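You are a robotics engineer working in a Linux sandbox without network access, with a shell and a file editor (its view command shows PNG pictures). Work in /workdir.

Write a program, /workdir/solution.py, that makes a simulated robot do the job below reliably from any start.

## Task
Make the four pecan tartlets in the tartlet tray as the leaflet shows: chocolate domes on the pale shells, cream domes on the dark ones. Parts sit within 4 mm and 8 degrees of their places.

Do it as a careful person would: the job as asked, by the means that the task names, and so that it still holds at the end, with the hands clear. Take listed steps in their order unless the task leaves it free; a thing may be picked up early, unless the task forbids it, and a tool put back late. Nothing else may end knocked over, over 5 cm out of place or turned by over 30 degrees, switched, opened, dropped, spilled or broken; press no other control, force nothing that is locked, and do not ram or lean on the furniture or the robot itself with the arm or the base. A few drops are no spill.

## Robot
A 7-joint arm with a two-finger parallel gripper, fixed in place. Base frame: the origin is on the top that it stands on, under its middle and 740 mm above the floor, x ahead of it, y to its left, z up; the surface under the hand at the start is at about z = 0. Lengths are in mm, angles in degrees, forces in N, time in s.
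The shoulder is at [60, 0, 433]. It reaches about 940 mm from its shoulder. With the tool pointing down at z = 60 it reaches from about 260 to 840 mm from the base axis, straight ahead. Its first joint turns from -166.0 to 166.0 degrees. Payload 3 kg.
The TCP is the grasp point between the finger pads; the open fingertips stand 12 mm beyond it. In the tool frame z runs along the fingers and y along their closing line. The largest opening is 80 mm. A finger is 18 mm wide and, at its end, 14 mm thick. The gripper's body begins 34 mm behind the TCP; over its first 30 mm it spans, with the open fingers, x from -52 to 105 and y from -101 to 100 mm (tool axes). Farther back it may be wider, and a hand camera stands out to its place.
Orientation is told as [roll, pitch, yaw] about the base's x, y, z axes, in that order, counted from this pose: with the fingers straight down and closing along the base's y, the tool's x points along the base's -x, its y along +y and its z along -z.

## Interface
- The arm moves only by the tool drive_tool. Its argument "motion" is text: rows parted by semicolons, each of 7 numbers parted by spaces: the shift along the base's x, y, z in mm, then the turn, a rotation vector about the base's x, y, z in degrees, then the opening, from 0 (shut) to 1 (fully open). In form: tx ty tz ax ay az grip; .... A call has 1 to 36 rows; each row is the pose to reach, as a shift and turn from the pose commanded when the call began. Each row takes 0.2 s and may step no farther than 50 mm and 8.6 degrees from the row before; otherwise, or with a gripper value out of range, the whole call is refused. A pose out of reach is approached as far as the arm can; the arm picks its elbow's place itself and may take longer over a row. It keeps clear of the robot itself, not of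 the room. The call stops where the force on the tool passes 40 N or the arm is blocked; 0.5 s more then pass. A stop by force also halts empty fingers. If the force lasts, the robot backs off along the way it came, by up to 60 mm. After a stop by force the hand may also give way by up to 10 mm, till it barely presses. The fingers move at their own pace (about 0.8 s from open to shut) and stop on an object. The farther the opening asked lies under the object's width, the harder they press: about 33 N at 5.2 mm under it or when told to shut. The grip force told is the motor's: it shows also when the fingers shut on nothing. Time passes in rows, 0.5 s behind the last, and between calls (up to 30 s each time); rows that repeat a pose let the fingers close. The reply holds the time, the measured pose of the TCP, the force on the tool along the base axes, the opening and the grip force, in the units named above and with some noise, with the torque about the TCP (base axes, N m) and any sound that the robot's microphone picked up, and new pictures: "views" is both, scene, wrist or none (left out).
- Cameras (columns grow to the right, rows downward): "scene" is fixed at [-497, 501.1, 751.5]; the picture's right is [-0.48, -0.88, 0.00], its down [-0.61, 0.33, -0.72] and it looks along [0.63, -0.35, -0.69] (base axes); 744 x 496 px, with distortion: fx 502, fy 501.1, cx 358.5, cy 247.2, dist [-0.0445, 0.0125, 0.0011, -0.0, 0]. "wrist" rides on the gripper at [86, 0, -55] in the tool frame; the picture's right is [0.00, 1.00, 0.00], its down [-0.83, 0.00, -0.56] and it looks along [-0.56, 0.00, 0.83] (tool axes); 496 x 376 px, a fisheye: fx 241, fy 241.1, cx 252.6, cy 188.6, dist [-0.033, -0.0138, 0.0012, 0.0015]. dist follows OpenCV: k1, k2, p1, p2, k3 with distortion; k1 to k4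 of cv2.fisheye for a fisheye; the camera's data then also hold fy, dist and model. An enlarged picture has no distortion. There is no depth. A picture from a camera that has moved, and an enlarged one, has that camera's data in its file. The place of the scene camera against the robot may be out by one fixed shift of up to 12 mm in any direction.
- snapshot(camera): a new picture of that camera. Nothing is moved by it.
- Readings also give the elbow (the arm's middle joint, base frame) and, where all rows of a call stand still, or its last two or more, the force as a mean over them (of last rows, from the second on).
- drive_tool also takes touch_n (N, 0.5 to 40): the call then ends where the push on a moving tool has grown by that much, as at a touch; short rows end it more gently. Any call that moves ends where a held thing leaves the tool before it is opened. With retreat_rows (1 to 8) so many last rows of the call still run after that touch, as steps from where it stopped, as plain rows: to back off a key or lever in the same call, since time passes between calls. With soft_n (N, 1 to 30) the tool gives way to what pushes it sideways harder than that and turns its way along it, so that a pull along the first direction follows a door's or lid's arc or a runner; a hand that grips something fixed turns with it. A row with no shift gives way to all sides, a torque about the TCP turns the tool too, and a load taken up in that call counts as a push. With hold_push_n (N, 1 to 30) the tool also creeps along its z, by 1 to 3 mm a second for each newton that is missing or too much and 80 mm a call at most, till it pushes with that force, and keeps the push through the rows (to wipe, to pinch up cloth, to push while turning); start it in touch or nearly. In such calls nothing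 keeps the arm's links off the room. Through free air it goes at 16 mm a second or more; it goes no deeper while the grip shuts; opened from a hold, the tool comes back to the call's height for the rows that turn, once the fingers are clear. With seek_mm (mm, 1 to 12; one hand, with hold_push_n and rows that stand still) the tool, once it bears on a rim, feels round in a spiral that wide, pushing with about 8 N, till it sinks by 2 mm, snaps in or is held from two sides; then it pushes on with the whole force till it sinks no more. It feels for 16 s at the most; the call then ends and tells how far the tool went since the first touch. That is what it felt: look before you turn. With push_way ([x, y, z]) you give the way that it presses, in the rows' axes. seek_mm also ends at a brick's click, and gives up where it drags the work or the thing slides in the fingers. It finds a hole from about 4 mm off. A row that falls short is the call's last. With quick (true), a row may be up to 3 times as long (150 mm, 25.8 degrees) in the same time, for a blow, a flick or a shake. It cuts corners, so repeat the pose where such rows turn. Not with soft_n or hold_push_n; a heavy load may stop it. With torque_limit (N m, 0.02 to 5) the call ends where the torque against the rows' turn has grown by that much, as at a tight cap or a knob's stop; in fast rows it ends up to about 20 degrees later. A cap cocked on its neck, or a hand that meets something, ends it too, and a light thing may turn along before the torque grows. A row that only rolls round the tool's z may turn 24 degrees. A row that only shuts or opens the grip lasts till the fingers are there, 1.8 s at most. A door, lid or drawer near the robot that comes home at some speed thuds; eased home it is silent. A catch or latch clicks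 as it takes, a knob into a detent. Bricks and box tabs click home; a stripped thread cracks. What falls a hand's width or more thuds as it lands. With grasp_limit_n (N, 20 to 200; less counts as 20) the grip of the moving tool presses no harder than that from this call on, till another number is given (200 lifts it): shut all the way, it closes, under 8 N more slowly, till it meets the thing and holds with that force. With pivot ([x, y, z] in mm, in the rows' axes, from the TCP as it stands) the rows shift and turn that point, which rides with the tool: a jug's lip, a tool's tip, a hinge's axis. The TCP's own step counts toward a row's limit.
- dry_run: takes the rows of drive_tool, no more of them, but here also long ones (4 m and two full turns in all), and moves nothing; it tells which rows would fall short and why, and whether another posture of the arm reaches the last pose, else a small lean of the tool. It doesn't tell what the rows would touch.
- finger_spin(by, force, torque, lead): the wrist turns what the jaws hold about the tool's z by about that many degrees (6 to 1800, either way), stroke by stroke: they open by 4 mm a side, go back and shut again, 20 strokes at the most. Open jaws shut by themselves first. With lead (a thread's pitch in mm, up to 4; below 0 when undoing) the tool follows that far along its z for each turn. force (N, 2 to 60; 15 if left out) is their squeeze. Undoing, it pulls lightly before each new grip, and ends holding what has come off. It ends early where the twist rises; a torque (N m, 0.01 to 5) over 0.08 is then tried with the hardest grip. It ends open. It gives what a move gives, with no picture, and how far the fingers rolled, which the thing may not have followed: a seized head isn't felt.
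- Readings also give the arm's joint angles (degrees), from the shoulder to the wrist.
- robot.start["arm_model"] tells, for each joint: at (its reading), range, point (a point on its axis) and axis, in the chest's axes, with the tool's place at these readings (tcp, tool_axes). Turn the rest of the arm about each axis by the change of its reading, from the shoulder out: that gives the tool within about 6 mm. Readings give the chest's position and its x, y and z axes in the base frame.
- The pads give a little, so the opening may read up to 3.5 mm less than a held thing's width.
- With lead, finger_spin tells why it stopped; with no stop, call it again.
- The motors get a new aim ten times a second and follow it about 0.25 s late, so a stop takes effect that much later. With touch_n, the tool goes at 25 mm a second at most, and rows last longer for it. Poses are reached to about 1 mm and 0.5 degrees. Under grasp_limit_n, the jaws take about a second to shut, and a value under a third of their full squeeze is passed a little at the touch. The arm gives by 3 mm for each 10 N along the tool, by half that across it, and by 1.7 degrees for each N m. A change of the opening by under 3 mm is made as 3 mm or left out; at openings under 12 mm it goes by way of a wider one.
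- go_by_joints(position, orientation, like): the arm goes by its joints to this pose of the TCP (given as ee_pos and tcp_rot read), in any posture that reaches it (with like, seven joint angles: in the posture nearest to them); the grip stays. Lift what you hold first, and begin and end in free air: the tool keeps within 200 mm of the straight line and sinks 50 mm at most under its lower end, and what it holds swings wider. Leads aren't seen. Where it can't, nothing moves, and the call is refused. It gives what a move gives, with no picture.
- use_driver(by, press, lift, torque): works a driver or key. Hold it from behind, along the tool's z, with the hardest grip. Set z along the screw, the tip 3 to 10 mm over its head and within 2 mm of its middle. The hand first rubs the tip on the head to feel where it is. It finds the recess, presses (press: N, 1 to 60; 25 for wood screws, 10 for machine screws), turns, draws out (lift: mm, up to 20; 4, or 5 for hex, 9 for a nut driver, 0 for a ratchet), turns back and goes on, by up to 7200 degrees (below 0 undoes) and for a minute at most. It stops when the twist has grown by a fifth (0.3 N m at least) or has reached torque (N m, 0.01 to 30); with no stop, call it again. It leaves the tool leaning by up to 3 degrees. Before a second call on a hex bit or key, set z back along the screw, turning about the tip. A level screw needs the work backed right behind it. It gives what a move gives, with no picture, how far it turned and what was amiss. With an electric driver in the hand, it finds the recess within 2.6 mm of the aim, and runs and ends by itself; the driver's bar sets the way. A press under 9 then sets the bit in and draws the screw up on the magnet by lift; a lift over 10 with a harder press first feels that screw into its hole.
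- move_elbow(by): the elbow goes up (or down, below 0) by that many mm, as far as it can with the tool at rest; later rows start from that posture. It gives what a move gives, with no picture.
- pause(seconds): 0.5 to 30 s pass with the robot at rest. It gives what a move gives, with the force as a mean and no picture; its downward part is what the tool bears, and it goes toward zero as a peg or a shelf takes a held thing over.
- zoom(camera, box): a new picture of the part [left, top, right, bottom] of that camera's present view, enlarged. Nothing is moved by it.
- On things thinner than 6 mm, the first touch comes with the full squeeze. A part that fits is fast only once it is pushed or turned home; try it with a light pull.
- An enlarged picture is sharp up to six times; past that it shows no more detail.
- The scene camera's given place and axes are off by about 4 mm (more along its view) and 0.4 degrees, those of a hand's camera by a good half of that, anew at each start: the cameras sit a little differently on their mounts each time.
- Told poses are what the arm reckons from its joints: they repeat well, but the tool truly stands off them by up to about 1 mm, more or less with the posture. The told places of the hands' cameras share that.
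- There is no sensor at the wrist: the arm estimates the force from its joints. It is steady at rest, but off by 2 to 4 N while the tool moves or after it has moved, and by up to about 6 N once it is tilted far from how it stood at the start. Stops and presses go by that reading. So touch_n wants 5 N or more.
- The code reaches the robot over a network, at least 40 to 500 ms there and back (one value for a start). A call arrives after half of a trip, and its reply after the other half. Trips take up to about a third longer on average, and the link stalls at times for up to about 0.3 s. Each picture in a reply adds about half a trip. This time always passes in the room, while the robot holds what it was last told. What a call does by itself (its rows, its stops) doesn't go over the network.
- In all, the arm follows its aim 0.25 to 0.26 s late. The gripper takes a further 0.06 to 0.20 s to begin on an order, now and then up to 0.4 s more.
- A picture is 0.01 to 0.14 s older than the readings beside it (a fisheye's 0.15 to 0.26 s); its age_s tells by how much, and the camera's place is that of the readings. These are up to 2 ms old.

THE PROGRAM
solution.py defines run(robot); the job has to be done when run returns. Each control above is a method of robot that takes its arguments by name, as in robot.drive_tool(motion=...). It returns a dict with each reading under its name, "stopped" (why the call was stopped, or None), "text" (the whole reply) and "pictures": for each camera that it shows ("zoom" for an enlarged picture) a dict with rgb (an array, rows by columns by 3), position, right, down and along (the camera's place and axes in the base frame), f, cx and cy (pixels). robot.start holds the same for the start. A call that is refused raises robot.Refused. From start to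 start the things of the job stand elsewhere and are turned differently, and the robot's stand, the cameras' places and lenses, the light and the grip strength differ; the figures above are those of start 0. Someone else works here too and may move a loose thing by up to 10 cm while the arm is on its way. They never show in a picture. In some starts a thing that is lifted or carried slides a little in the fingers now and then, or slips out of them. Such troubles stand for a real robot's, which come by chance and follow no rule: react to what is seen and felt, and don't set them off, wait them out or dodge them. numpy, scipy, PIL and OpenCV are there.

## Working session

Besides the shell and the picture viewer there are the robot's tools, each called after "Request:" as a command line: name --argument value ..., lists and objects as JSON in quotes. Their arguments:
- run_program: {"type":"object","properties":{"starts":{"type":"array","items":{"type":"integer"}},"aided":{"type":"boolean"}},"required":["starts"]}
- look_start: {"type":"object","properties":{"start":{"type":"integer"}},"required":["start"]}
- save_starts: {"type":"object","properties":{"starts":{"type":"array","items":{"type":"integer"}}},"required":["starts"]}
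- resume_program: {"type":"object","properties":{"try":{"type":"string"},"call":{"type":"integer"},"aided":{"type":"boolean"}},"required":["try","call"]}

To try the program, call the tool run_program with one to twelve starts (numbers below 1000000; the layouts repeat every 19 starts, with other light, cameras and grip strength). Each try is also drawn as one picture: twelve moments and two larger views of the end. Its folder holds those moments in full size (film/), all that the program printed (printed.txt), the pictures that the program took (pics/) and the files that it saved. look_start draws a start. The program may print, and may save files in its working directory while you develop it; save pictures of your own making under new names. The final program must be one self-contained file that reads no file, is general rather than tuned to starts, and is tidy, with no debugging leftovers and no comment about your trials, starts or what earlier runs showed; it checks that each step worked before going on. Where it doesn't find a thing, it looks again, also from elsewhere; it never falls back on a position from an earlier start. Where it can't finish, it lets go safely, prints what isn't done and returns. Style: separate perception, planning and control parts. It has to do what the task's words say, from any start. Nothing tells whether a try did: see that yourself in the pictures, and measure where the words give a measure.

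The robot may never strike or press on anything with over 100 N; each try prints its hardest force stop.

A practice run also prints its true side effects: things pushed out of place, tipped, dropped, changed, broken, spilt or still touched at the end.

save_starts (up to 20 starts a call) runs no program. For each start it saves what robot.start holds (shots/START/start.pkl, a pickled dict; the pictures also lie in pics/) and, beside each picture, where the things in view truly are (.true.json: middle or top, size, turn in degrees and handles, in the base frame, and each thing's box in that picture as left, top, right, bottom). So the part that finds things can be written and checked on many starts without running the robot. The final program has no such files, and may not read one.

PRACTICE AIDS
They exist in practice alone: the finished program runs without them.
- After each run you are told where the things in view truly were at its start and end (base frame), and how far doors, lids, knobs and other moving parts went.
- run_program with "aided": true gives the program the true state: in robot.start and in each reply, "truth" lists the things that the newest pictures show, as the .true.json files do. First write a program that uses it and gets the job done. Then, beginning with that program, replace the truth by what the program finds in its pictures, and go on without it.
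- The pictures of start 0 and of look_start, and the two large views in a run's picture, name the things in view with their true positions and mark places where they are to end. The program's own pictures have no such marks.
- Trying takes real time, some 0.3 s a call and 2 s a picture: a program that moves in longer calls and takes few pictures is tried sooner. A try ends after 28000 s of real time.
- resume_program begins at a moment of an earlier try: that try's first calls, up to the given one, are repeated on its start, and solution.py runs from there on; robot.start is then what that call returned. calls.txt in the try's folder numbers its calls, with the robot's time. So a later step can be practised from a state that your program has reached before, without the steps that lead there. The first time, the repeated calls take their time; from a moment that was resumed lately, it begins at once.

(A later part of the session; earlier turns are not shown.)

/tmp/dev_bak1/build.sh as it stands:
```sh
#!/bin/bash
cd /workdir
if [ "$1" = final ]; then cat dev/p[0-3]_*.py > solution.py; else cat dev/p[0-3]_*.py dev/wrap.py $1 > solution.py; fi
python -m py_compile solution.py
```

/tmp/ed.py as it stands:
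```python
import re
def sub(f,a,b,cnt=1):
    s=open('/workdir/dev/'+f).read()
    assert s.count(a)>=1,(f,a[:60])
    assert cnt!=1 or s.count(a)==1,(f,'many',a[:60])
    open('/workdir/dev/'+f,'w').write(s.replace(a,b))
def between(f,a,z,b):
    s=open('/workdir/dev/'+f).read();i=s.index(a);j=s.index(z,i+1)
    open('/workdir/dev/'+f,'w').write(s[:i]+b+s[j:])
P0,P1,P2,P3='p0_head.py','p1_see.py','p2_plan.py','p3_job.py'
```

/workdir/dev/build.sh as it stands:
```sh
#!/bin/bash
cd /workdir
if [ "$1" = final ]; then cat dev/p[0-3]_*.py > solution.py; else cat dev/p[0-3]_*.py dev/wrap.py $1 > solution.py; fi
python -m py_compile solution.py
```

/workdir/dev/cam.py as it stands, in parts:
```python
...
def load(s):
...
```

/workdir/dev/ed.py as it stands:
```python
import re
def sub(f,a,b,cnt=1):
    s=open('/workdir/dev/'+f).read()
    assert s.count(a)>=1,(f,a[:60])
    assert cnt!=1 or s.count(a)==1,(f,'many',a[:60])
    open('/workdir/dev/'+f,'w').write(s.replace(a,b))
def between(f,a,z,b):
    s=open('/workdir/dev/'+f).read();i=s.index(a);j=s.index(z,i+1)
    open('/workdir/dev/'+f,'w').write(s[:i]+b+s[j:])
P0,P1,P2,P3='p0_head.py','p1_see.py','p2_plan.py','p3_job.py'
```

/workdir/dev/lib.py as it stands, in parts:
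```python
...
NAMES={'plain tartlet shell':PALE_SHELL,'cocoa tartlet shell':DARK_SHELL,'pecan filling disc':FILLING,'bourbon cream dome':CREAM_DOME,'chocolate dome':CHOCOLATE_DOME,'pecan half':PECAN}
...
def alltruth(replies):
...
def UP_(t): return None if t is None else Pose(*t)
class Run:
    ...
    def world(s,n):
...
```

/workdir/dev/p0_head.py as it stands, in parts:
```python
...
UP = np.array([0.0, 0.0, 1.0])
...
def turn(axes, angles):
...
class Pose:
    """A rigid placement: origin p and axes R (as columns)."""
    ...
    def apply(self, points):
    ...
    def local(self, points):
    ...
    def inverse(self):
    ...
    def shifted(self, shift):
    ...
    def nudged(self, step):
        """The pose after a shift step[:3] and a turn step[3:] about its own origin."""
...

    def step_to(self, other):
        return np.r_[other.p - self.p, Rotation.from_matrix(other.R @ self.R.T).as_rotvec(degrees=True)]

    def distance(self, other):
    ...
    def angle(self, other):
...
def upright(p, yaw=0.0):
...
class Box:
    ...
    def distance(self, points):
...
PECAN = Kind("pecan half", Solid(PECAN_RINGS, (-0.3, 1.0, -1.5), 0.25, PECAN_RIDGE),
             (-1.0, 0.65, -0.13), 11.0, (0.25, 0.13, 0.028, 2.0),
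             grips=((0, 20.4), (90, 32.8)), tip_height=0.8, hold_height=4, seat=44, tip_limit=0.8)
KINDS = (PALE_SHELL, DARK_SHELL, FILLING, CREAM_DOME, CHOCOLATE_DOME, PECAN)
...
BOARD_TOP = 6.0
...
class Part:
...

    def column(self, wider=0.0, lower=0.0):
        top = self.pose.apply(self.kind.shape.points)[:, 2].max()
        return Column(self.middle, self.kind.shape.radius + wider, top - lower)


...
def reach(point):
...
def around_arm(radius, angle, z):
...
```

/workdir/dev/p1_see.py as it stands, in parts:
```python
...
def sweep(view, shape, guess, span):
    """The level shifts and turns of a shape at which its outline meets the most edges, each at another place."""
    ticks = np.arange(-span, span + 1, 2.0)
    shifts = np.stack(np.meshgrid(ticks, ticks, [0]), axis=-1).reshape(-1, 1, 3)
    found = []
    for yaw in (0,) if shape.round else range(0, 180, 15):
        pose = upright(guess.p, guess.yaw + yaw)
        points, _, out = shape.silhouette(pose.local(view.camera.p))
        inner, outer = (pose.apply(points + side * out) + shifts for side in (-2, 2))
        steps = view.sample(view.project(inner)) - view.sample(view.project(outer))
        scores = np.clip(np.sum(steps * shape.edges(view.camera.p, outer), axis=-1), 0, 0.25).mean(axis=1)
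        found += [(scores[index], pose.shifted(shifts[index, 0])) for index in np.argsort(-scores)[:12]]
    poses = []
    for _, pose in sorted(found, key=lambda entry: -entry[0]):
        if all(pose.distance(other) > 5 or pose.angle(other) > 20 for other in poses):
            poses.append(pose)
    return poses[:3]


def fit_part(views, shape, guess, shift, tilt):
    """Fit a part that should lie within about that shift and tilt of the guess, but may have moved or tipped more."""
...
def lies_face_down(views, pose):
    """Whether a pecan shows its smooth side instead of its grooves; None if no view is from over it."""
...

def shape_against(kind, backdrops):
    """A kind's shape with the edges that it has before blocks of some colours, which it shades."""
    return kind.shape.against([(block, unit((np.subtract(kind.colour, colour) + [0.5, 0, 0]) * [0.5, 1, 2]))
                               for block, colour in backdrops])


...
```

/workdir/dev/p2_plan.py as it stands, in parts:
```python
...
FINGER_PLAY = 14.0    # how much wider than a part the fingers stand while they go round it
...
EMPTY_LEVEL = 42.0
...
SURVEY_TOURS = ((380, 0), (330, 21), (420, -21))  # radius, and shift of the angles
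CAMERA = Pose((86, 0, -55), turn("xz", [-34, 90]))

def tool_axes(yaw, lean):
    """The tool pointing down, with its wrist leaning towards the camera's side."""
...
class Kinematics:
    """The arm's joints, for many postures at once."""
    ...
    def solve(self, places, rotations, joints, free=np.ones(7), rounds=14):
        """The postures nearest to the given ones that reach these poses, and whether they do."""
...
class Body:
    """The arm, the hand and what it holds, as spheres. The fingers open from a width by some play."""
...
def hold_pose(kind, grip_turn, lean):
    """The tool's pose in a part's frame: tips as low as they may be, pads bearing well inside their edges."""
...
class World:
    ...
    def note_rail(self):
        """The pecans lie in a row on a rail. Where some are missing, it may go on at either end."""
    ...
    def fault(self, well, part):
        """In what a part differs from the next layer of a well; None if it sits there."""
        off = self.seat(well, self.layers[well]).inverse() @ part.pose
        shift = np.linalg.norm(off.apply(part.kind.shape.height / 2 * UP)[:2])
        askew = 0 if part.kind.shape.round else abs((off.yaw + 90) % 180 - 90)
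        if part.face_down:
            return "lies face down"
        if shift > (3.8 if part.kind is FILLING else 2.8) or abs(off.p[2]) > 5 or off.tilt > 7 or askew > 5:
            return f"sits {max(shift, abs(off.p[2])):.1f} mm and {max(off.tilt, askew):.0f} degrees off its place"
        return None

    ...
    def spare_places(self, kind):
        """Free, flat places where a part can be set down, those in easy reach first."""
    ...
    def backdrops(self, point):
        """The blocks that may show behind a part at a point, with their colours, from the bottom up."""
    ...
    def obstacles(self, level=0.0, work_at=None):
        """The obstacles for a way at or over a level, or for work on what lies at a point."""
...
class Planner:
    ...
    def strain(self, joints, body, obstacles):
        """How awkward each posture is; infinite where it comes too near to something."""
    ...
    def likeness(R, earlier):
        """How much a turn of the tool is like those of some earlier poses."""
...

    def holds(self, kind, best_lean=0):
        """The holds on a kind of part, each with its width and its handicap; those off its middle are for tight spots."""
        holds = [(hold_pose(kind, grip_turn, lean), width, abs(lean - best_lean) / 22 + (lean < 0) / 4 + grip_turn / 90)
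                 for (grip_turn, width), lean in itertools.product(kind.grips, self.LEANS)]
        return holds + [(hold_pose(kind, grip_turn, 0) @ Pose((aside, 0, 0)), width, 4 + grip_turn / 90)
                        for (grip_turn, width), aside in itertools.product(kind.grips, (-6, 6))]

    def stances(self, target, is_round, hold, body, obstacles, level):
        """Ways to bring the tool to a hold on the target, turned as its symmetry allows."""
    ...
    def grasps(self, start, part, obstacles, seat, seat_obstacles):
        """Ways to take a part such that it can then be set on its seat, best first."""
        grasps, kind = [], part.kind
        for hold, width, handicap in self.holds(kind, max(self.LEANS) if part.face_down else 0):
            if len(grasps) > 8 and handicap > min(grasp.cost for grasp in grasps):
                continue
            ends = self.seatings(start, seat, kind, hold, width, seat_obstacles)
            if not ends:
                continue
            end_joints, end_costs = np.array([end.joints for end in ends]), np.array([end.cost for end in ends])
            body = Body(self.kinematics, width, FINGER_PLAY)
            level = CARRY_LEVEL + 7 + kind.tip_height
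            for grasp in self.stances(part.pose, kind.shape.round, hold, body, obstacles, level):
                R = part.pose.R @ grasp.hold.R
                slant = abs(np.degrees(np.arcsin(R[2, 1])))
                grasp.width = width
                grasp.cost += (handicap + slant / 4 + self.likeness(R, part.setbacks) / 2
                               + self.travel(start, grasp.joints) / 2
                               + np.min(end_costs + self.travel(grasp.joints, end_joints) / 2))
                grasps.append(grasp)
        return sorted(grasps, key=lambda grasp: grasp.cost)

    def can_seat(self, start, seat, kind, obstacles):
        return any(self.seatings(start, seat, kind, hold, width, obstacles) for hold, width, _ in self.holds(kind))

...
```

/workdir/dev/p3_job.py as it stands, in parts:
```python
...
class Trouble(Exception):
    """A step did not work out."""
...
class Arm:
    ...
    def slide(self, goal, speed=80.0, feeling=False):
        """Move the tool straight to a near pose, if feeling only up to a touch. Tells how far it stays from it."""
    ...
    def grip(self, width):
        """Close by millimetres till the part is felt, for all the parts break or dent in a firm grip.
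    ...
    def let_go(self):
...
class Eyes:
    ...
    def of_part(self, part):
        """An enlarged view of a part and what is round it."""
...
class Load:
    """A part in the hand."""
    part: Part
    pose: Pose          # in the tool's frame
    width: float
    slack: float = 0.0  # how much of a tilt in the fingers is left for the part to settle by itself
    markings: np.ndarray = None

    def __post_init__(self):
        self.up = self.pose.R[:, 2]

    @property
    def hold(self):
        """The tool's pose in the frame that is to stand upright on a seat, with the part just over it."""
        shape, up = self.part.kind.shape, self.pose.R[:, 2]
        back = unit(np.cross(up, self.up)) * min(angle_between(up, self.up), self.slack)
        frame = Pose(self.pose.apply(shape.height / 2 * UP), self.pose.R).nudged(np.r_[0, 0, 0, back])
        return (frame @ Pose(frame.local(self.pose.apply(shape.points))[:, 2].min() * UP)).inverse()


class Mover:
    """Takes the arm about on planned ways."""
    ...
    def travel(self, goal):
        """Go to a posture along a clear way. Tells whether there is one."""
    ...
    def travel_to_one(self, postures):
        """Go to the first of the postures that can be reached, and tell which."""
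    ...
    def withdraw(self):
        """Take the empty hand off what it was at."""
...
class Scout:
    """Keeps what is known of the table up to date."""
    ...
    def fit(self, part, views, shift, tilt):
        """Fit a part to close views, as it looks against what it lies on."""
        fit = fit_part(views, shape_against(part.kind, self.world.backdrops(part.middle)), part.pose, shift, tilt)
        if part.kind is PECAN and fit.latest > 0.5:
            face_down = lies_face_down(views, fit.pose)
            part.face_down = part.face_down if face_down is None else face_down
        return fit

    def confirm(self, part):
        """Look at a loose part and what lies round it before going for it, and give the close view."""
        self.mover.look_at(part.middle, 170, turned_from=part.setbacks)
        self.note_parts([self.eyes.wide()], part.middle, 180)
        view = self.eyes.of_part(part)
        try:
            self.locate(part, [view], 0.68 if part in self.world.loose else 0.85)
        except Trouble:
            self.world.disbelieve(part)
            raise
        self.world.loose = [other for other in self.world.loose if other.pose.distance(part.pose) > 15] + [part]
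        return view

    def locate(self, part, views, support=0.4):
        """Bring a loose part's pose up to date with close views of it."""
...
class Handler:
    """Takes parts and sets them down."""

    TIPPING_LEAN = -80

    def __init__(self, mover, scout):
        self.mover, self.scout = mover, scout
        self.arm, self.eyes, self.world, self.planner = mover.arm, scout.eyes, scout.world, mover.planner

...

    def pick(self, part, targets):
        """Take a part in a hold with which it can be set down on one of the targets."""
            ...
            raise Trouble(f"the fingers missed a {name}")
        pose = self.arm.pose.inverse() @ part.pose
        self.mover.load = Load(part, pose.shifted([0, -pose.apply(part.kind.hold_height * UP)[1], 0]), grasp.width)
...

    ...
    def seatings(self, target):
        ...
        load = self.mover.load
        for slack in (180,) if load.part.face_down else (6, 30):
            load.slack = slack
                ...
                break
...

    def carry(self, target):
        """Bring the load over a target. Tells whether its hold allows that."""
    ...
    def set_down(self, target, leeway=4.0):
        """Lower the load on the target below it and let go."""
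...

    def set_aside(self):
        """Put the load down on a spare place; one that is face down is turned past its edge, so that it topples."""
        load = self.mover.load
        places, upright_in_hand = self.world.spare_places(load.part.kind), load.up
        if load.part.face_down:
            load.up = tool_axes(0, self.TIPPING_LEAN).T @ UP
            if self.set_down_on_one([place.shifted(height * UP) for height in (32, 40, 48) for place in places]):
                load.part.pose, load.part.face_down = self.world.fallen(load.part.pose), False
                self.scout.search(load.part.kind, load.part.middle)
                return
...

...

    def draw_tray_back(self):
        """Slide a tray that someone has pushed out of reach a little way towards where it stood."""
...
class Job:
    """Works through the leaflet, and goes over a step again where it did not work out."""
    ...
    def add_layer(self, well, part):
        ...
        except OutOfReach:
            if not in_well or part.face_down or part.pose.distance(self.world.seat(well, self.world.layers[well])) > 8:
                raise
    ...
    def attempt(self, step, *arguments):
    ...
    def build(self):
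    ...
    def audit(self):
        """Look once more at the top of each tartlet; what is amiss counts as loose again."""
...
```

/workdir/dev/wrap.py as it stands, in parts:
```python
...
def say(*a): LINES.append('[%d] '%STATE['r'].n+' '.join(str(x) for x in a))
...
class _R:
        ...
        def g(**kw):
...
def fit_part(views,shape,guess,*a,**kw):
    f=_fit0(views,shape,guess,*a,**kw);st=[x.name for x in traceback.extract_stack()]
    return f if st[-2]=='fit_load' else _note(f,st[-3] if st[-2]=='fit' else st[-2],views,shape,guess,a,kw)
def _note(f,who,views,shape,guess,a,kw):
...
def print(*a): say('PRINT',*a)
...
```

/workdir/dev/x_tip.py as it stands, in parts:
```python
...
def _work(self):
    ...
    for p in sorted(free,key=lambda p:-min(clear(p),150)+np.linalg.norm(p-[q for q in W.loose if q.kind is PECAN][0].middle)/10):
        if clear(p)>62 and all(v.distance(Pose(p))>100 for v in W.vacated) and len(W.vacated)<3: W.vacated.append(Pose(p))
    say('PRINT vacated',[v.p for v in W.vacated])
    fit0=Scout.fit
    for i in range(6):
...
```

```bash
cd /workdir/dev; python - <<'E'
from ed import *
sub(P0,'''    def column(self, wider=0.0, lower=0.0):''','''    @property
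    def overturned(self):
        return self.face_down or self.pose.tilt > 60

    def rolled(self, angle):
        """The part's pose after a turn about its length."""
        middle = Pose(self.kind.shape.height / 2 * UP)
        return self.pose @ middle @ Pose(R=turn("x", angle)) @ middle.inverse()

    def column(self, wider=0.0, lower=0.0):''')
sub(P0,'''    def step_to(self, other):''','''    def swung(self, pivot, rotation):
        """The pose after a turn, given as a rotation vector, about a point."""
        return Pose(pivot).nudged(np.r_[0, 0, 0, rotation]) @ self.shifted(-pivot)

    def step_to(self, other):''')
sub(P0,'''        middle = Pose(self.kind.shape.height / 2 * UP)
        return self.pose @ middle @ Pose(R=turn("x", angle)) @ middle.inverse()
''','''        return self.pose.swung(self.middle, angle * self.pose.R[:, 0])
''')
sub(P1,'''        pose = upright(guess.p, guess.yaw + yaw)
''','''        pose = Pose(guess.p, turn("z", yaw) @ guess.R)
''')
sub(P2,'''CAMERA = Pose(''','''ROLL_LEAN = -50       # of the hand as it takes a pecan to roll it
ROLL_ANGLE = 78       # past the point from which it settles on its next side
CAMERA = Pose(''')
sub(P2,'''    def holds(self, kind, best_lean=0):''','''    def holds(self, kind):''')
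sub(P2,'abs(lean - best_lean) / 22','abs(lean) / 22')
sub(P2,'self.holds(kind, max(self.LEANS) if part.face_down else 0)','self.holds(kind)')
sub(P2,'''    def can_seat(self''','''    def rolls(self, start, part, obstacles):
        """Ways to take a pecan by its ends and roll it on its spot towards upright, best first."""
        width, rolls = dict(part.kind.grips)[90], []
        body = Body(self.kinematics, width, FINGER_PLAY)
        frame = upright(part.middle - part.kind.shape.height / 2 * UP, part.pose.yaw)
        for roll in self.stances(frame, False, hold_pose(part.kind, 90, ROLL_LEAN), body, obstacles, EMPTY_LEVEL):
            tool = frame @ roll.hold
            sweep = [tool.swung(part.middle, -angle * tool.R[:, 1]).shifted(7 * UP) for angle in np.linspace(0, ROLL_ANGLE, 5)]
            joints, found = self.kinematics.solve(np.array([pose.p for pose in sweep]), np.array([pose.R for pose in sweep]),
                                                  np.tile(roll.joints, (len(sweep), 1)))
            ends_face_down = (sweep[-1].R @ tool.R.T @ part.rolled(180 * part.face_down).R)[2, 2] < -0.6
            cost = (self.strain(joints, body, obstacles).max() + self.travel(joints[0], joints[-1]) + 10 * ends_face_down
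                    + self.travel(start, roll.joints) / 2 + self.likeness(tool.R, part.setbacks) / 2)
            if found.all() and np.isfinite(cost):
                rolls.append(replace(roll, hold=part.pose.inverse() @ tool, cost=cost, width=width))
        return sorted(rolls, key=lambda roll: roll.cost)

    def can_seat(self''')
sub(P3,'''        fit = fit_part(views, shape_against(part.kind, self.world.backdrops(part.middle)), part.pose, shift, tilt)
''','''        shape = shape_against(part.kind, self.world.backdrops(part.middle))
        fit = fit_part(views, shape, part.pose, shift, tilt)
        if part.kind is PECAN and fit.merit < 0.7:
            rolled = [fit_part(views, shape, part.rolled(angle), shift, tilt) for angle in (-90, 90)]
            fit = max([fit] + [other for other in rolled if other.merit > 0.8], key=lambda other: other.merit)
''')
sub(P3,'''    TIPPING_LEAN = -80

''','')
between(P3,'    def pick(self, part, targets):','        pose = self.arm.pose.inverse() @ part.pose','''    def rolls(self, part):
        """Ways to roll an overturned part where it lies; one that is face down needs level ground for that."""
        if part.face_down and 4 < part.pose.tilt < 60 or part.face_down and part.pose.p[2] > BOARD_TOP + 5:
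            return []
        return self.planner.rolls(self.arm.joints, part, self.world.obstacles(work_at=part.middle))

    def take(self, part, view, plan):
        """Close the fingers on a part in one of the ways that a plan gives for it, and tell which."""
        name, views = part.kind.name, [view]
        for _ in range(3):
            planned, grasps = copy.copy(part), plan(part)
            grasp = grasps[self.mover.travel_to_one([grasp.joints for grasp in grasps])]
            views.append(self.eyes.of_part(part))
            self.scout.locate(part, views)
            if planned.pose.distance(part.pose) < 5 and planned.pose.angle(part.pose) < 6:
                break
        else:
            raise Trouble(f"the views of a {name} do not agree")
        self.arm.opening = grasp.width + FINGER_PLAY
        goal, over = planned.pose @ grasp.hold, (part.kind.shape.height - part.kind.tip_height + 7) * UP
        if self.arm.slide(goal.shifted(part.middle - planned.middle + over)) > 3:
            raise Trouble(f"could not come at a {name}")
        self.scout.locate(part, views + [self.eyes.of_part(part)])
        if self.arm.slide(goal.shifted(part.middle - planned.middle), speed=10, feeling=True) > 2.5:
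            raise Trouble(f"the fingers met something at a {name}")
        if self.arm.stopped:
            self.arm.slide(self.arm.pose.shifted(0.8 * UP))
        if not self.arm.grip(grasp.width):
            self.arm.let_go()
            raise Trouble(f"the fingers missed a {name}")
        return grasp

    def roll(self, part, view):
        """Roll an overturned part onto its next side."""
        self.take(part, view, self.rolls)
        way, points = -self.arm.pose.R[:, 1], part.kind.shape.points
        floor = part.pose.apply(points)[:, 2].min()
        rise = floor + 2 - part.pose.swung(part.middle, ROLL_ANGLE * way).apply(points)[:, 2].min()
        end = self.arm.pose.swung(part.middle, ROLL_ANGLE * way).shifted(max(rise, 0) * UP)
        self.arm.slide(self.arm.pose.shifted(11 * UP), speed=30)
        self.arm.slide(end.shifted(6 * UP))
        self.arm.slide(end, speed=10, feeling=True)
        self.arm.let_go()
        pose = part.rolled(180 * part.face_down).swung(part.middle, 90 * way)
        part.pose, part.face_down = pose.shifted((floor - pose.apply(points)[:, 2].min()) * UP), False
        if part.pose.tilt > 135:
            part.pose, part.face_down = part.rolled(180), True
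        self.mover.withdraw()

    def pick(self, part, targets):
        """Take a part, upright if it can be turned where it lies, in a hold with which it can go on one of the targets."""
        view = self.scout.confirm(part)
        for _ in range(4):
            if part.overturned and self.rolls(part):
                self.roll(part, view)
                view = self.scout.confirm(part)
        grasp = self.take(part, view, lambda part: self.grasps(part, targets))
''')
sub(P3,'''        if part.face_down and 4 < part.pose.tilt < 60 or part.face_down and part.pose.p[2] > BOARD_TOP + 5:
            return []''','''        if part.pose.tilt < 60 and (part.pose.tilt > 4 or part.pose.p[2] > BOARD_TOP + 4):
            return []''')
sub(P3,'for slack in (180,) if load.part.face_down else (6, 30):','for slack in (6, 30):')
between(P3,'    def set_aside(self):','    def draw_tray_back','''    def set_aside(self):
        """Put the load down on a spare place."""
        kind = self.mover.load.part.kind
        place = next((place for place in self.world.spare_places(kind) if self.carry(place)), None)
        if place is None:
            raise Trouble(f"found no place for a {kind.name}")
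        self.set_down(place, leeway=10)

''')
sub(P2,'''        if part.face_down:
            return "lies face down"''','''        if part.overturned:
            return "lies overturned"''')
sub(P3,'if not in_well or part.face_down or','if not in_well or part.overturned or')
s=open('x_tip.py').read()
i=s.index('    fit0=Scout.fit')
s=s[:i]+'''    fit0=Scout.fit;roll0=Handler.roll
    TT=lambda p:[(t.get('tilt'),np.round(t['centre'])) for t in STATE['r'].truth or [] if t['name']=='pecan half' and np.linalg.norm(t['centre']-p)<60]
    def roll(s,q,v):
        say('PRINT roll from',q.face_down,'%.0f'%q.pose.tilt,q.middle,TT(q.middle));roll0(s,q,v)
    Handler.roll=roll
    for i in range(3):
        part=min([q for q in W.loose if q.kind is PECAN and q.pose.p[2]>12],key=lambda q:abs(reach(q.pose.p)-480))
        if self.attempt(H.pick,part,W.spare_places(PECAN)) and self.attempt(H.set_aside):
            # lie about the side: two rolls put it face down, the camera should then have it rolled back
            v=S.confirm(part);part.face_down=True;lf=globals()['lies_face_down'];globals()['lies_face_down']=lambda *a:None
            ok=self.attempt(H.roll,part,v)
            if ok:
                if i==2: part.pose=upright(part.middle-5*UP,part.pose.yaw)
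                else: ok=self.attempt(lambda:H.roll(part,S.confirm(part)))
            globals()['lies_face_down']=lf
            ok=ok and self.attempt(H.pick,part,W.spare_places(PECAN)) and self.attempt(H.set_aside)
            if not ok: self.attempt(self.recover,part)
            self.attempt(S.confirm,part);say('PRINT end',ok,part.face_down,TT(part.middle))
    self.attempt(self.leave)
Job.work=_work
'''
s=s.replace("len(W.vacated)<3","len(W.vacated)<5")
open('x_tip.py','w').write(s)
E
grep -n "face_down" p[0-3]*.py; cat > t_roll.py <<'E'
from lib import *
R=Run('033_start0');st=pickle.load(open(sorted(glob.glob('/workdir/shots/*/start.pkl'))[0],'rb'));Kn=Kinematics(st);P=Planner(Kn)
n=55;e=R.V[n];W=R.world(n);W.loose=[]
for z in(0,6):
  for r in(300,380,480,580,680):
    o=[]
    for yaw in(0,30,60,90,120,150):
        p=Part(PECAN,upright(around_arm(r,-50,z),-50+yaw),face_down=True)
        s=P.rolls(e['joints'],p,W.obstacles(work_at=p.middle));o.append('%d/%.1f'%(len(s),s[0].cost if s else 0))
    print(z,r,*o)
h=hold_pose(PECAN,90,-50);print(h.p,h.local(5*UP));t=h.swung(5*UP,-78*h.R[:,1]);print(t.R-tool_axes(90,28))
E
python t_roll.py
```

```text
p0_head.py:305:    face_down: bool = False
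p0_head.py:314:        return self.face_down or self.pose.tilt > 60
p1_see.py:215:def lies_face_down(views, pose):
p2_plan.py:440:            ends_face_down = (sweep[-1].R @ tool.R.T @ part.rolled(180 * part.face_down).R)[2, 2] < -0.6
p2_plan.py:441:            cost = (self.strain(joints, body, obstacles).max() + self.travel(joints[0], joints[-1]) + 10 * ends_face_down
p3_job.py:337:            face_down = lies_face_down(views, fit.pose)
p3_job.py:338:            part.face_down = part.face_down if face_down is None else face_down
p3_job.py:445:        pose = part.rolled(180 * part.face_down).swung(part.middle, 90 * way)
p3_job.py:446:        part.pose, part.face_down = pose.shifted((floor - pose.apply(points)[:, 2].min()) * UP), False
p3_job.py:448:            part.pose, part.face_down = part.rolled(180), True
p3_job.py:580:        if part.face_down or not self.handler.carry(self.world.seat(well, layer)):
0 300 11/2.4 4/2.4 1/3.6 0/0.0 1/3.9 5/2.4
0 380 7/2.3 6/2.4 1/4.7 2/4.7 2/3.0 6/2.4
0 480 8/1.9 8/1.9 2/2.9 2/3.1 3/2.9 7/1.7
0 580 6/1.6 8/1.7 4/2.3 1/3.6 4/2.2 4/1.5
0 680 6/1.5 4/1.6 0/0.0 0/0.0 0/0.0 0/0.0
6 300 9/2.3 5/2.1 1/3.2 0/0.0 1/3.5 5/2.1
6 380 9/2.1 6/2.3 1/4.3 2/4.3 2/2.7 6/2.1
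6 480 8/1.7 8/1.6 2/2.6 2/2.7 3/2.6 7/1.4
6 580 6/1.4 8/1.4 4/2.0 3/3.3 4/1.9 4/1.2
6 680 6/1.2 4/1.6 5/3.7 0/0.0 1/5.1 0/0.0
[-0.   3.1 15.4] [-6.  -0.   9.1]
[[ 0.  0.  0.]
 [ 0.  0. -0.]
 [ 0. -0. -0.]]
```

```bash
cd /workdir; dev/build.sh dev/x_tip.py
```

```text
(no output)
```

Request:
run_program --starts '[0,4]' --aided true

```text
start 0: the program ran to its end; ended at 299 s after 192 calls; force stops 0; side effects: none; picture: runs/035_start0/film.png
truly, at the start (base frame, mm): tartlet tray middle [256.0, 146.0, 8.0], turned -51.0 degrees; plain tartlet shell middle [-115.0, 433.0, 16.0], turned 69.0 degrees; pecan filling disc middle [60.0, 332.0, 14.0], turned 178.0 degrees; chocolate dome middle [381.0, -283.0, 9.0], turned -136.0 degrees; pecan half middle [319.0, -69.0, 19.0], turned -39.0 degrees; cocoa tartlet shell middle [153.0, 541.0, 10.0], turned 39.0 degrees; pecan filling disc middle [-6.0, 405.0, 14.0], turned 42.0 degrees; bourbon cream dome middle [496.0, 90.0, 9.0], turned -2.0 degrees; pecan half middle [374.0, -120.0, 19.0], turned -47.0 degrees; cocoa tartlet shell middle [227.0, 342.0, 10.0], turned 117.0 degrees; pecan filling disc middle [-169.0, 260.0, 8.0], turned 96.0 degrees; bourbon cream dome middle [608.0, -165.0, 15.0], turned 64.0 degrees; pecan half middle [429.0, -171.0, 19.0], turned -39.0 degrees; plain tartlet shell middle [89.0, 479.0, 10.0], turned 74.0 degrees; pecan filling disc middle [11.0, 256.0, 14.0], turned 111.0 degrees; chocolate dome middle [449.0, -37.0, 15.0], turned -144.0 degrees
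truly, at the end (base frame, mm): tartlet tray middle [256.0, 146.0, 8.0], turned -51.0 degrees; plain tartlet shell middle [-115.0, 433.0, 16.0], turned 69.0 degrees; pecan filling disc middle [60.0, 332.0, 14.0], turned 178.0 degrees; chocolate dome middle [381.0, -283.0, 9.0], turned -136.0 degrees; pecan half middle [319.0, -69.0, 19.0], turned -39.0 degrees; cocoa tartlet shell middle [153.0, 541.0, 10.0], turned 39.0 degrees; pecan filling disc middle [-6.0, 405.0, 14.0], turned 42.0 degrees; bourbon cream dome middle [496.0, 90.0, 9.0], turned -2.0 degrees; pecan half middle [374.0, -120.0, 19.0], turned -47.0 degrees; cocoa tartlet shell middle [227.0, 342.0, 10.0], turned 117.0 degrees; pecan filling disc middle [-169.0, 260.0, 8.0], turned 96.0 degrees; bourbon cream dome middle [608.0, -165.0, 15.0], turned 64.0 degrees; pecan half middle [429.0, -171.0, 19.0], turned -39.0 degrees; plain tartlet shell middle [89.0, 479.0, 10.0], turned 74.0 degrees; pecan filling disc middle [11.0, 256.0, 14.0], turned 111.0 degrees; chocolate dome middle [390.0, 6.0, 15.0], turned -143.0 degrees
TRUE - - - - | - - - - | - - - - | - - - -
calls 192 real 122 cpu 21 layers [0, 0, 0, 0] troubles 8

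start 4: the program ran to its end; ended at 226 s after 165 calls; force stops 0; side effects: none; picture: runs/035_start4/film.png
truly, at the start (base frame, mm): tartlet tray middle [367.0, -36.0, 8.0], turned 45.0 degrees; plain tartlet shell middle [734.0, 104.0, 10.0], turned 41.0 degrees; pecan filling disc middle [330.0, 282.0, 8.0], turned -178.0 degrees; chocolate dome middle [208.0, -413.0, 9.0], turned 143.0 degrees; pecan half middle [192.0, -107.0, 19.0], turned -132.0 degrees; cocoa tartlet shell middle [589.0, 16.0, 10.0], turned -117.0 degrees; pecan filling disc middle [642.0, 344.0, 14.0], turned -96.0 degrees; bourbon cream dome middle [169.0, -333.0, 14.0], turned 130.0 degrees; pecan half middle [139.0, -159.0, 19.0], turned -140.0 degrees; cocoa tartlet shell middle [237.0, 91.0, 10.0], turned 142.0 degrees; pecan filling disc middle [456.0, 277.0, 8.0], turned -46.0 degrees; bourbon cream dome middle [10.0, -393.0, 9.0], turned 157.0 degrees; pecan half middle [85.0, -211.0, 19.0], turned -132.0 degrees; plain tartlet shell middle [733.0, 281.0, 14.0], turned 137.0 degrees; pecan filling disc middle [595.0, 243.0, 14.0], turned -12.0 degrees; chocolate dome middle [242.0, -270.0, 13.0], turned 33.0 degrees
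truly, at the end (base frame, mm): tartlet tray middle [367.0, -36.0, 8.0], turned 45.0 degrees; plain tartlet shell middle [734.0, 104.0, 10.0], turned 41.0 degrees; pecan filling disc middle [330.0, 282.0, 8.0], turned -178.0 degrees; chocolate dome middle [208.0, -413.0, 9.0], turned 143.0 degrees; pecan half middle [192.0, -107.0, 19.0], turned -132.0 degrees; cocoa tartlet shell middle [589.0, 16.0, 10.0], turned -117.0 degrees; pecan filling disc middle [642.0, 344.0, 14.0], turned -96.0 degrees; bourbon cream dome middle [169.0, -333.0, 14.0], turned 130.0 degrees; pecan half middle [408.0, 202.0, 5.0], turned -150.0 degrees; cocoa tartlet shell middle [237.0, 91.0, 10.0], turned 142.0 degrees; pecan filling disc middle [456.0, 277.0, 8.0], turned -46.0 degrees; bourbon cream dome middle [10.0, -393.0, 9.0], turned 157.0 degrees; pecan half middle [110.0, -401.0, 8.0], turned -86.0 degrees; plain tartlet shell middle [733.0, 281.0, 14.0], turned 137.0 degrees; pecan filling disc middle [595.0, 243.0, 14.0], turned -12.0 degrees; chocolate dome middle [242.0, -270.0, 13.0], turned 33.0 degrees
TRUE - - - - | - - - - | - - - - | - - - -
calls 165 real 102 cpu 15 layers [0, 0, 0, 0] troubles 10
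```

```bash
cd /workdir; for s in 0 4; do grep -vE "tray sup|seatings" runs/035_start$s/log.txt | cut -c1-170 | sed -n '3,32p'; echo; done
```

```text
[37] PRINT vacated [array([ 527. , -101.7,    6. ]), array([527.7,  11.9,   6. ]), array([-85.1, 333.8,   6. ]), array([191.7, 440.9,   6. ])]
[42] locate 1 sup 1.00/1.00 at [ 483.5 -221.2   14.8] tilt 0.0 d 1.0/0.7 
[42] == grasps pecan half [ 483. -221.   14.] 10 [-27  37   0 134   0   7  19] lean 0 w 20.4 cost 0.3
[45] locate 2 sup 1.00/1.00 at [ 483.8 -221.    15.4] tilt 0.1 d 1.5/0.1 
[47] locate 3 sup 0.99/0.98 at [ 483.8 -221.    15.2] tilt 0.1 d 1.2/0.1 
[58] GRIP True 20.0>19.9/0.9 18.2>19.2/4.5
[60] watch_load 1 sup 0.98/0.98 at [ 484.1 -221.1   41.9] tilt 0.8 d 0.7/0.8 F4.7
[72] locate 1 sup 1.00/1.00 at [ 527.4 -101.6    6.8] tilt 1.2 d 1.0/1.3 err [0.3 0.5 0.8] T 0 dyaw 0.4 
[72] PRINT roll from True 0 [ 527.4 -101.6   11. ] [(0, array([ 527., -102.,   11.]))]
[77] locate 2 sup 1.00/1.00 at [ 527.5 -102.3    7.2] tilt 0.3 d 1.4/0.3 err [ 0.4 -0.3  1.2] T 0 dyaw 0.3 
[79] locate 3 sup 1.00/0.99 at [ 527.6 -102.7    7. ] tilt 0.4 d 1.1/0.4 err [ 0.5 -0.7  1. ] T 0 dyaw 0.3 
[90] GRIP True 32.4>32.2/0.4 30.7>31.1/4.2
[104] locate 1 sup 0.98/0.98 at [530.6 -86.   19.4] tilt 135.6 d 8.9/175.4 
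[104] PRINT roll from False 136 [532.  -82.8  15.8] []
[110] locate 2 sup 1.00/1.00 at [530.4 -85.   19.4] tilt 147.4 d 1.1/12.0 
[113] locate 3 sup 1.00/1.00 at [530.5 -84.5  18.7] tilt 152.4 d 0.9/5.1 
[115] locate 4 sup 1.00/1.00 at [530.5 -84.4  18.4] tilt 153.7 d 0.3/1.5 
[126] GRIP True 32.4>32.2/0.2 30.7>31.1/3.0
[139] locate 1 sup 0.70/0.70 at [535.4 -61.4  14.8] tilt 43.6 d 7.4/160.0 
[139] == grasps pecan half [535. -61.  15.] 13 [-12  39   2 143   0 -21 -65] lean 32 w 32.8 cost 8.6
[142] locate 2 sup 0.67/0.91 at [527.  -69.4  10.8] tilt 77.6 d 12.2/175.3 
[142] locate 2 sup 0.93/0.95 at [534.4 -61.9  11.3] tilt 175.8 d 10.6/47.2 
[142] locate 2 sup 0.79/0.92 at [532.9 -63.5   5.8] tilt 29.6 d 10.3/23.2 
[142] == grasps pecan half [534. -62.  11.] 0
[142] == grasps pecan half [534. -62.  11.] 0
[142] == grasps pecan half [534. -62.  11.] 0
[142] == grasps pecan half [534. -62.  11.] 0
[142] PRINT found no way to take a pecan half
[149] locate 1 sup 0.92/0.92 at [533.6 -62.5  12.5] tilt 175.6 d 1.3/0.5 
[149] PRINT end False True []

[36] PRINT vacated [array([ 110.2, -400.9,    6. ]), array([503. , 141.1,   6. ]), array([408.8, 201.2,   6. ]), array([606.3, 114. ,   6. ]), array([551.6, 325.5,   6. ]
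[41] locate 1 sup 1.00/1.00 at [  33.  -264.1   14.9] tilt 0.1 d 0.9/0.6 
[41] == grasps pecan half [  33. -264.   14.] 144 [-122   33    8  149 -125    6  -29] lean 0 w 20.4 cost 1.9
[45] locate 2 sup 1.00/1.00 at [  32.4 -263.7   14.9] tilt 0.2 d 1.1/0.2 
[47] locate 3 sup 1.00/1.00 at [  32.1 -263.6   14.8] tilt 0.3 d 0.9/0.3 
[53] GRIP True 19.5>19.6/2.2
[55] watch_load 1 sup 0.98/0.98 at [  32.9 -263.    41.5] tilt 0.4 d 0.2/0.4 F2.4
[69] locate 1 sup 1.00/1.00 at [503.6 141.3   6.7] tilt 4.2 d 1.0/4.2 
[69] PRINT roll from True 4 [503.9 141.   11.7] []
[69] PRINT found no way for the arm
[76] locate 1 sup 1.00/1.00 at [503.2 142.2   7.3] tilt 0.6 d 0.8/4.5 
[76] PRINT end False False []
[81] locate 1 sup 1.00/1.00 at [  86.7 -211.6   14.5] tilt 0.0 d 0.7/3.3 err [ 1.7 -0.6  0.5] T 0 dyaw 0.2 
[81] == grasps pecan half [  87. -212.   14.] 55 [-103   28   12  161   43   20   -3] lean 32 w 20.4 cost 2.8
[84] locate 2 sup 1.00/1.00 at [  86.5 -211.6   15.4] tilt 0.2 d 1.4/0.3 err [ 1.5 -0.6  1.4] T 0 dyaw 0.4 
[86] locate 3 sup 1.00/1.00 at [  86.4 -211.7   15.7] tilt 0.3 d 1.7/0.3 err [ 1.5 -0.7  1.7] T 0 dyaw 0.4 
[92] GRIP True 19.6>19.6/1.2
[94] watch_load 1 sup 0.96/0.96 at [  86.6 -212.5   41.6] tilt 2.1 d 1.0/2.3 err [ 0.7 -0.3  0.6] T 0 dyaw 0.9 F2.0
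[109] locate 1 sup 1.00/1.00 at [ 110.7 -400.5    4.4] tilt 11.6 d 2.1/11.8 err [ 1.5 -0.   1.3] T 14 dyaw 0.3 
[109] PRINT roll from True 12 [ 111.5 -401.     9.3] [(14, array([ 110., -401.,    8.]))]
[109] PRINT found no way for the arm
[116] locate 1 sup 1.00/1.00 at [ 109.8 -401.1    4.7] tilt 13.2 d 1.6/2.1 err [ 0.8 -0.8  1.6] T 14 dyaw 1.1 
[116] PRINT end False False [(14, array([ 110., -401.,    8.]))]
[120] locate 1 sup 1.00/1.00 at [ 140.1 -159.2   14.4] tilt 0.0 d 0.7/2.4 err [ 1.1 -0.2  0.4] T 0 dyaw 0.5 
[120] == grasps pecan half [ 140. -159.   14.] 14 [-66  30   3 158 -18  33   6] lean 42 w 32.8 cost 4.5
[123] locate 2 sup 1.00/1.00 at [ 140.  -159.    14.2] tilt 0.0 d 0.3/0.1 err [ 1.  -0.   0.2] T 0 dyaw 0.6 
[125] locate 3 sup 1.00/1.00 at [ 140.  -158.9   14.2] tilt 0.0 d 0.3/0.0 err [1.  0.1 0.2] T 0 dyaw 0.6 
[136] GRIP True 32.4>32.2/1.1 30.6>31.2/3.4
[138] watch_load 1 sup 0.96/0.96 at [ 140.5 -157.9   41.7] tilt 1.4 d 0.2/1.3 err [ 1.6 -0.   0.7] T 0 dyaw 0.4 F3.6
[156] locate 1 sup 1.00/1.00 at [409.2 202.2   2.6] tilt 3.1 d 3.4/3.1 err [1.3 0.  2.6] T 0 dyaw -0.4 
```

```bash
cd /workdir/dev; grep -vE "tray sup|seatings" ../runs/035_start4/log.txt | cut -c1-170 | sed -n '33,50p'; python - <<'E'
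from lib import *
R=Run('035_start0')
for e in R.log:
    if e['t']=='call' and 90<=e['n']<=100 or e['t']=='call' and 126<=e['n']<=134: r=e['r'];print(e['n'],e['k'],r['ee_pos'],r['tcp_rot'],r['gripper_width'],r['grip_force'],r['wrist_force'],(r['stopped'] or '')[:50])
E
S=260 python show.py 035_start0 79 104 110 113 115 139 142 149
```

```text
[156] PRINT roll from True 0 [409.2 202.2   5. ] [(0, array([408., 202.,   5.]))]
[156] PRINT found no way for the arm
[163] locate 1 sup 1.00/1.00 at [408.6 202.9   1.1] tilt 3.3 d 2.1/3.3 err [0.4 1.1 1.1] T 0 dyaw -0.2 
[163] PRINT end False False [(0, array([408., 202.,   5.]))]
90 drive_tool [526.4, -105.9, 21.6] [-0.1, 49.6, -101.7] 31.1 4.2 [0.2, 0.8, -2.0] 
91 drive_tool [526.6, -106.1, 32.9] [-0.1, 49.6, -101.7] 31.1 3.6 [-0.2, 1.0, -3.4] 
92 drive_tool [528.7, -92.6, 29.2] [-0.1, -28.3, -101.7] 31.1 3.5 [0.4, 0.3, 1.0] 
93 drive_tool [529.4, -93.3, 23.8] [-0.1, -28.3, -101.7] 31.1 3.5 [-0.4, 0.7, 2.1] 
94 drive_tool [529.4, -93.2, 23.8] [-0.1, -28.3, -101.7] 40.2 0.1 [-0.5, 0.7, 1.8] 
95 drive_tool [529.3, -92.6, 62.3] [-0.1, -28.2, -101.7] 40.2 0.1 [0.5, 0.4, -0.2] 
96 drive_tool [529.3, -92.7, 62.2] [-0.1, -28.3, -101.7] 80.1 0.0 [0.6, 0.3, -0.2] 
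97 go_by_joints [543.2, -89.1, 64.9] [-6.0, -23.0, -90.2] 80.1 0.1 [-0.6, -0.5, 0.7] 
98 go_by_joints [555.3, -85.6, 68.1] [-10.0, -17.5, -79.2] 80.1 0.1 [-0.5, 0.7, -0.9] 
99 go_by_joints [561.5, -83.8, 69.5] [-12.8, -11.5, -68.3] 80.1 0.0 [-0.5, 1.3, -1.3] 
100 go_by_joints [564.1, -82.5, 70.6] [-13.7, -5.4, -57.5] 80.1 0.1 [-1.0, 0.4, -0.5] 
126 drive_tool [531.6, -78.8, 23.6] [0.3, 50.1, 78.9] 31.1 3.0 [1.3, 2.0, 0.6] 
127 drive_tool [531.8, -79.2, 35.4] [0.3, 50.1, 78.9] 31.1 3.6 [1.4, 1.4, -0.2] 
128 drive_tool [529.7, -91.4, 30.6] [-0.1, -28.0, 78.5] 31.1 3.5 [0.0, 0.7, -1.2] 
129 drive_tool [528.7, -90.8, 25.1] [0.0, -28.0, 78.5] 31.1 3.5 [0.1, 0.9, -0.8] 
130 drive_tool [528.8, -90.8, 25.1] [0.5, -28.1, 78.3] 40.2 0.1 [0.1, 0.7, -1.6] 
131 drive_tool [528.6, -90.4, 62.6] [0.4, -28.0, 78.7] 40.2 0.0 [0.9, 0.1, -2.4] 
132 drive_tool [528.6, -90.4, 62.5] [0.4, -28.0, 78.7] 80.1 0.0 [1.0, 0.1, -2.3] 
133 go_by_joints [540.1, -100.5, 65.3] [6.0, -22.3, 68.5] 80.1 0.1 [0.4, 0.9, -1.5] 
134 go_by_joints [549.1, -106.9, 67.2] [9.6, -16.4, 58.9] 80.1 0.0 [0.2, -0.5, -1.8] 
```

View /tmp/a.png

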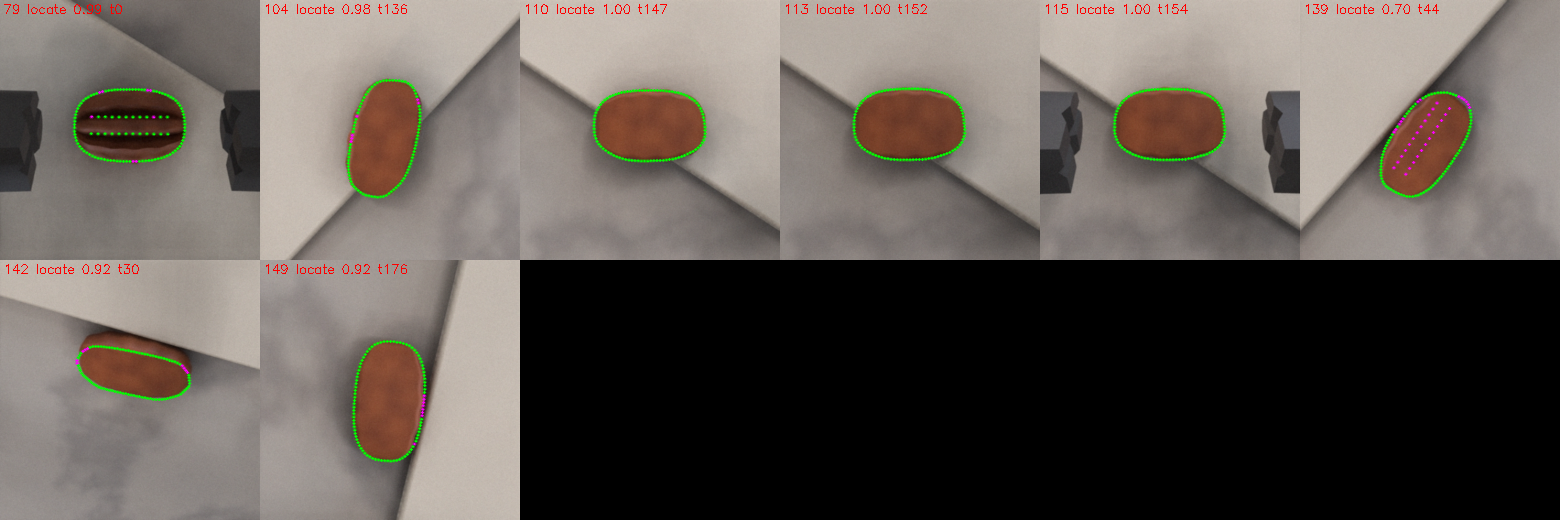

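```bash
cd /workdir/dev; python - <<'E'
from ed import *
between(P3,'''        shape = shape_against(part.kind, self.world.backdrops(part.middle))''','    def confirm(self','''        shape = shape_against(part.kind, self.world.backdrops(part.middle))
        if part.kind is not PECAN:
            return fit_part(views, shape, part.pose, shift, tilt)
        fit, part.face_down = fit_pecan(views, shape, part, shift, tilt)
        return fit

''')
sub(P1,'''def shape_against(''','''def fit_pecan(views, shape, part, shift, tilt):
    """Fit a pecan that may lie on any of its long sides, and tell whether it is face down."""
    fit, face_down = fit_part(views, shape, part.rolled(180 * part.face_down), shift, tilt), part.face_down
    if fit.merit < 0.7 or part.pose.tilt > 60:
        level = Part(PECAN, upright(part.middle - shape.height / 2 * UP, part.pose.yaw))
        others = [fit_part(views, shape, level.rolled(angle), shift, tilt) for angle in (0, 90, 180, 270)]
        fit = max([fit] + [other for other in others if other.merit > 0.8], key=lambda candidate: (
            candidate.merit + 0.05 * (candidate is fit) - abs((candidate.pose.tilt + 45) % 90 - 45) / 150))
    face_down = fit.pose.tilt > 120
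    fit.pose = Part(PECAN, fit.pose).rolled(180 * face_down)
    smooth = shows_smooth_side(views, fit.pose) if fit.latest > 0.5 else None
    return fit, face_down if smooth is None else smooth


def shape_against(''')
sub(P1,"fit, face_down = fit_part(views, shape, part.rolled(180 * part.face_down), shift, tilt), part.face_down","fit = fit_part(views, shape, part.rolled(180 * part.face_down), shift, tilt)")
sub(P1,'def lies_face_down(','def shows_smooth_side(')
sub(P3,'(part.pose.tilt > 4 or part.pose.p[2] > BOARD_TOP + 4)','(part.pose.tilt > 8 or part.pose.p[2] > BOARD_TOP + 4)')
sub(P3,'rise = floor + 2 -','rise = floor + 1.3 -')
sub('wrap.py',"st[-3] if st[-2]=='fit' else st[-2]","st[-3] if st[-2]=='fit' else st[-4] if st[-2]=='fit_pecan' else st[-2]")
E
cat > t_pf.py <<'E'
from lib import *
R=Run('035_start0')
for n in(104,110,139,142,149,72):
    f=[f for f in R.fits if f['views'][-1]==n][0];V=[R.view(m) for m in f['views']];x,kw=f['args'];p=Part(PECAN,UP_(f['guess']))
    if p.pose.tilt>120: p=Part(PECAN,p.rolled(180),face_down=True)
    t0=time.time();g,fd=fit_pecan(V,PECAN.shape,p,*x,**kw);print(n,'guess %.0f'%p.pose.tilt,p.face_down,'->',fd,'%.0f'%g.pose.tilt,g.pose.apply(5*UP),'%.2f'%g.support,'%.1fs'%(time.time()-t0))
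E
python t_pf.py
cat > mkresume.py <<'E'
"""mkresume.py run call body.py -> dev/x_res.py: the known state at that call, and a body that goes on from there"""
from lib import *
R=Run(sys.argv[1]);N=int(sys.argv[2]);n=max(m for m in R.V if m<=N);e=R.V[n];nx=R.V[min(m for m in R.V if m>N)]
first=next(v for v in R.V.values() if len(v['loose'])>10);T=alltruth([{'truth':v['truth'] or []} for v in list(R.V.values())[:8]])
vac=[(t['centre'][0],t['centre'][1],0 if t['centre'][2]<NAMES[t['name']].shape.height/2+2 else 6) for t in T if t['name'] in NAMES and t['name']!='pecan half' and (t.get('tilt') or 0)<1]
L=lambda p:'Pose(%s,%s)'%(p[0].tolist(),p[1].tolist())
s='\n\ndef _restore(J):\n    W=J.world;K={k.name:k for k in KINDS}\n'
s+='    W.leaflet=%s;W.tray=%s;W.tray_home=W.tray.p;J.eyes.mount=%s;J.scout.table=np.array(%s)\n'%(L(nx['leaflet']),L(nx['tray']),L(nx['mount']),nx['table'].tolist())
s+='    W.loose=[%s];W.note_rail();W.sightings=[p.middle for p in W.loose]\n'%','.join('Part(K[%r],%s)'%(k,L(p)) for k,p in first['loose'])
s+='    W.loose=[%s];W.layers=%r\n'%(','.join('Part(K[%r],%s)'%(k,L(p)) for k,p in nx['loose']),nx['layers'])
s+='    W.vacated=[Pose(p) for p in %r]\n'%[list(map(float,v)) for v in vac]
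open('/workdir/dev/x_res.py','w').write(s+open(sys.argv[3]).read());print(nx['layers'],[k for k,p in nx['loose']],len(vac))
E
cat > b_roll.py <<'E'
def _work(self):
    _restore(self);S,H,W=self.scout,self.handler,self.world
    roll0=Handler.roll
    TT=lambda p:[(t.get('tilt'),np.round(t['centre'])) for t in STATE['r'].truth or [] if t['name']=='pecan half' and np.linalg.norm(t['centre']-p)<60]
    def roll(s,q,v):
        say('PRINT roll from',q.face_down,'%.0f'%q.pose.tilt,q.middle,TT(q.middle));roll0(s,q,v)
    Handler.roll=roll
    for i in range(3):
        part=min([q for q in W.loose if q.kind is PECAN and q.pose.p[2]>12],key=lambda q:q.pose.distance(W.tray))
        if self.attempt(H.pick,part,W.spare_places(PECAN)) and self.attempt(H.set_aside):
            for _ in range(3):
                v=S.confirm(part)
                if part.face_down or part.pose.tilt>60 and i==2: break
                part.face_down=part.pose.tilt<60;sm=globals()['shows_smooth_side'];fp=globals()['fit_pecan']
                globals()['fit_pecan']=lambda V,s,p,*a,**k:(fit_part(V,s,p.pose,*a,**k),part.face_down)
                self.attempt(H.roll,part,v);globals()['fit_pecan']=fp
            say('PRINT set up',part.face_down,'%.0f'%part.pose.tilt,TT(part.middle))
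    self.build();self.audit();self.attempt(self.leave)
Job.work=_work
E
for r in 031_start7 031_start5; do grep -n -E "inspect.*dome|grasps pecan" ../runs/$r/log.txt | cut -c1-60 | grep -B1 -m1 "grasps pecan"; done
```

```text
104 guess 90 False -> True 4 [532.3 -82.9  13.8] 1.00 1.4s
110 guess 44 True -> True 33 [531.6 -82.6  15.2] 1.00 0.1s
139 guess 65 False -> True 8 [534.3 -62.7  11.4] 0.94 2.0s
142 guess 44 False -> True 1 [534.2 -62.1   6.2] 0.94 3.3s
149 guess 4 True -> True 4 [533.3 -62.7   7.5] 0.92 0.0s
72 guess 0 False -> False 1 [ 527.3 -101.5   11.8] 1.00 0.0s
139:[479] inspect 1 sup 1.00/1.00 at [334.1 -12.9  28.1] til
141:[483] == grasps pecan half [ 205. -152.   14.] 48 [  5  
139:[466] inspect 1 sup 1.00/1.00 at [296.4  88.1  27.7] til
141:[470] == grasps pecan half [215. -58.  14.] 43 [  -9   3
```

```bash
cd /workdir/dev; python mkresume.py 031_start7 479 b_roll.py; cd ..; dev/build.sh dev/x_res.py; sed -n '478,482p' runs/031_start7/calls.txt | cut -c1-120
```

```text
{(-45, 56): 3, (45, 56): 3, (-45, -34): 3, (45, -34): 3} ['pecan half', 'pecan half', 'pecan half', 'pecan half'] 9
478 596.1 s snapshot
479 596.3 s zoom
480 598.4 s go_by_joints
481 599.4 s pause
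482 599.5 s snapshot
```

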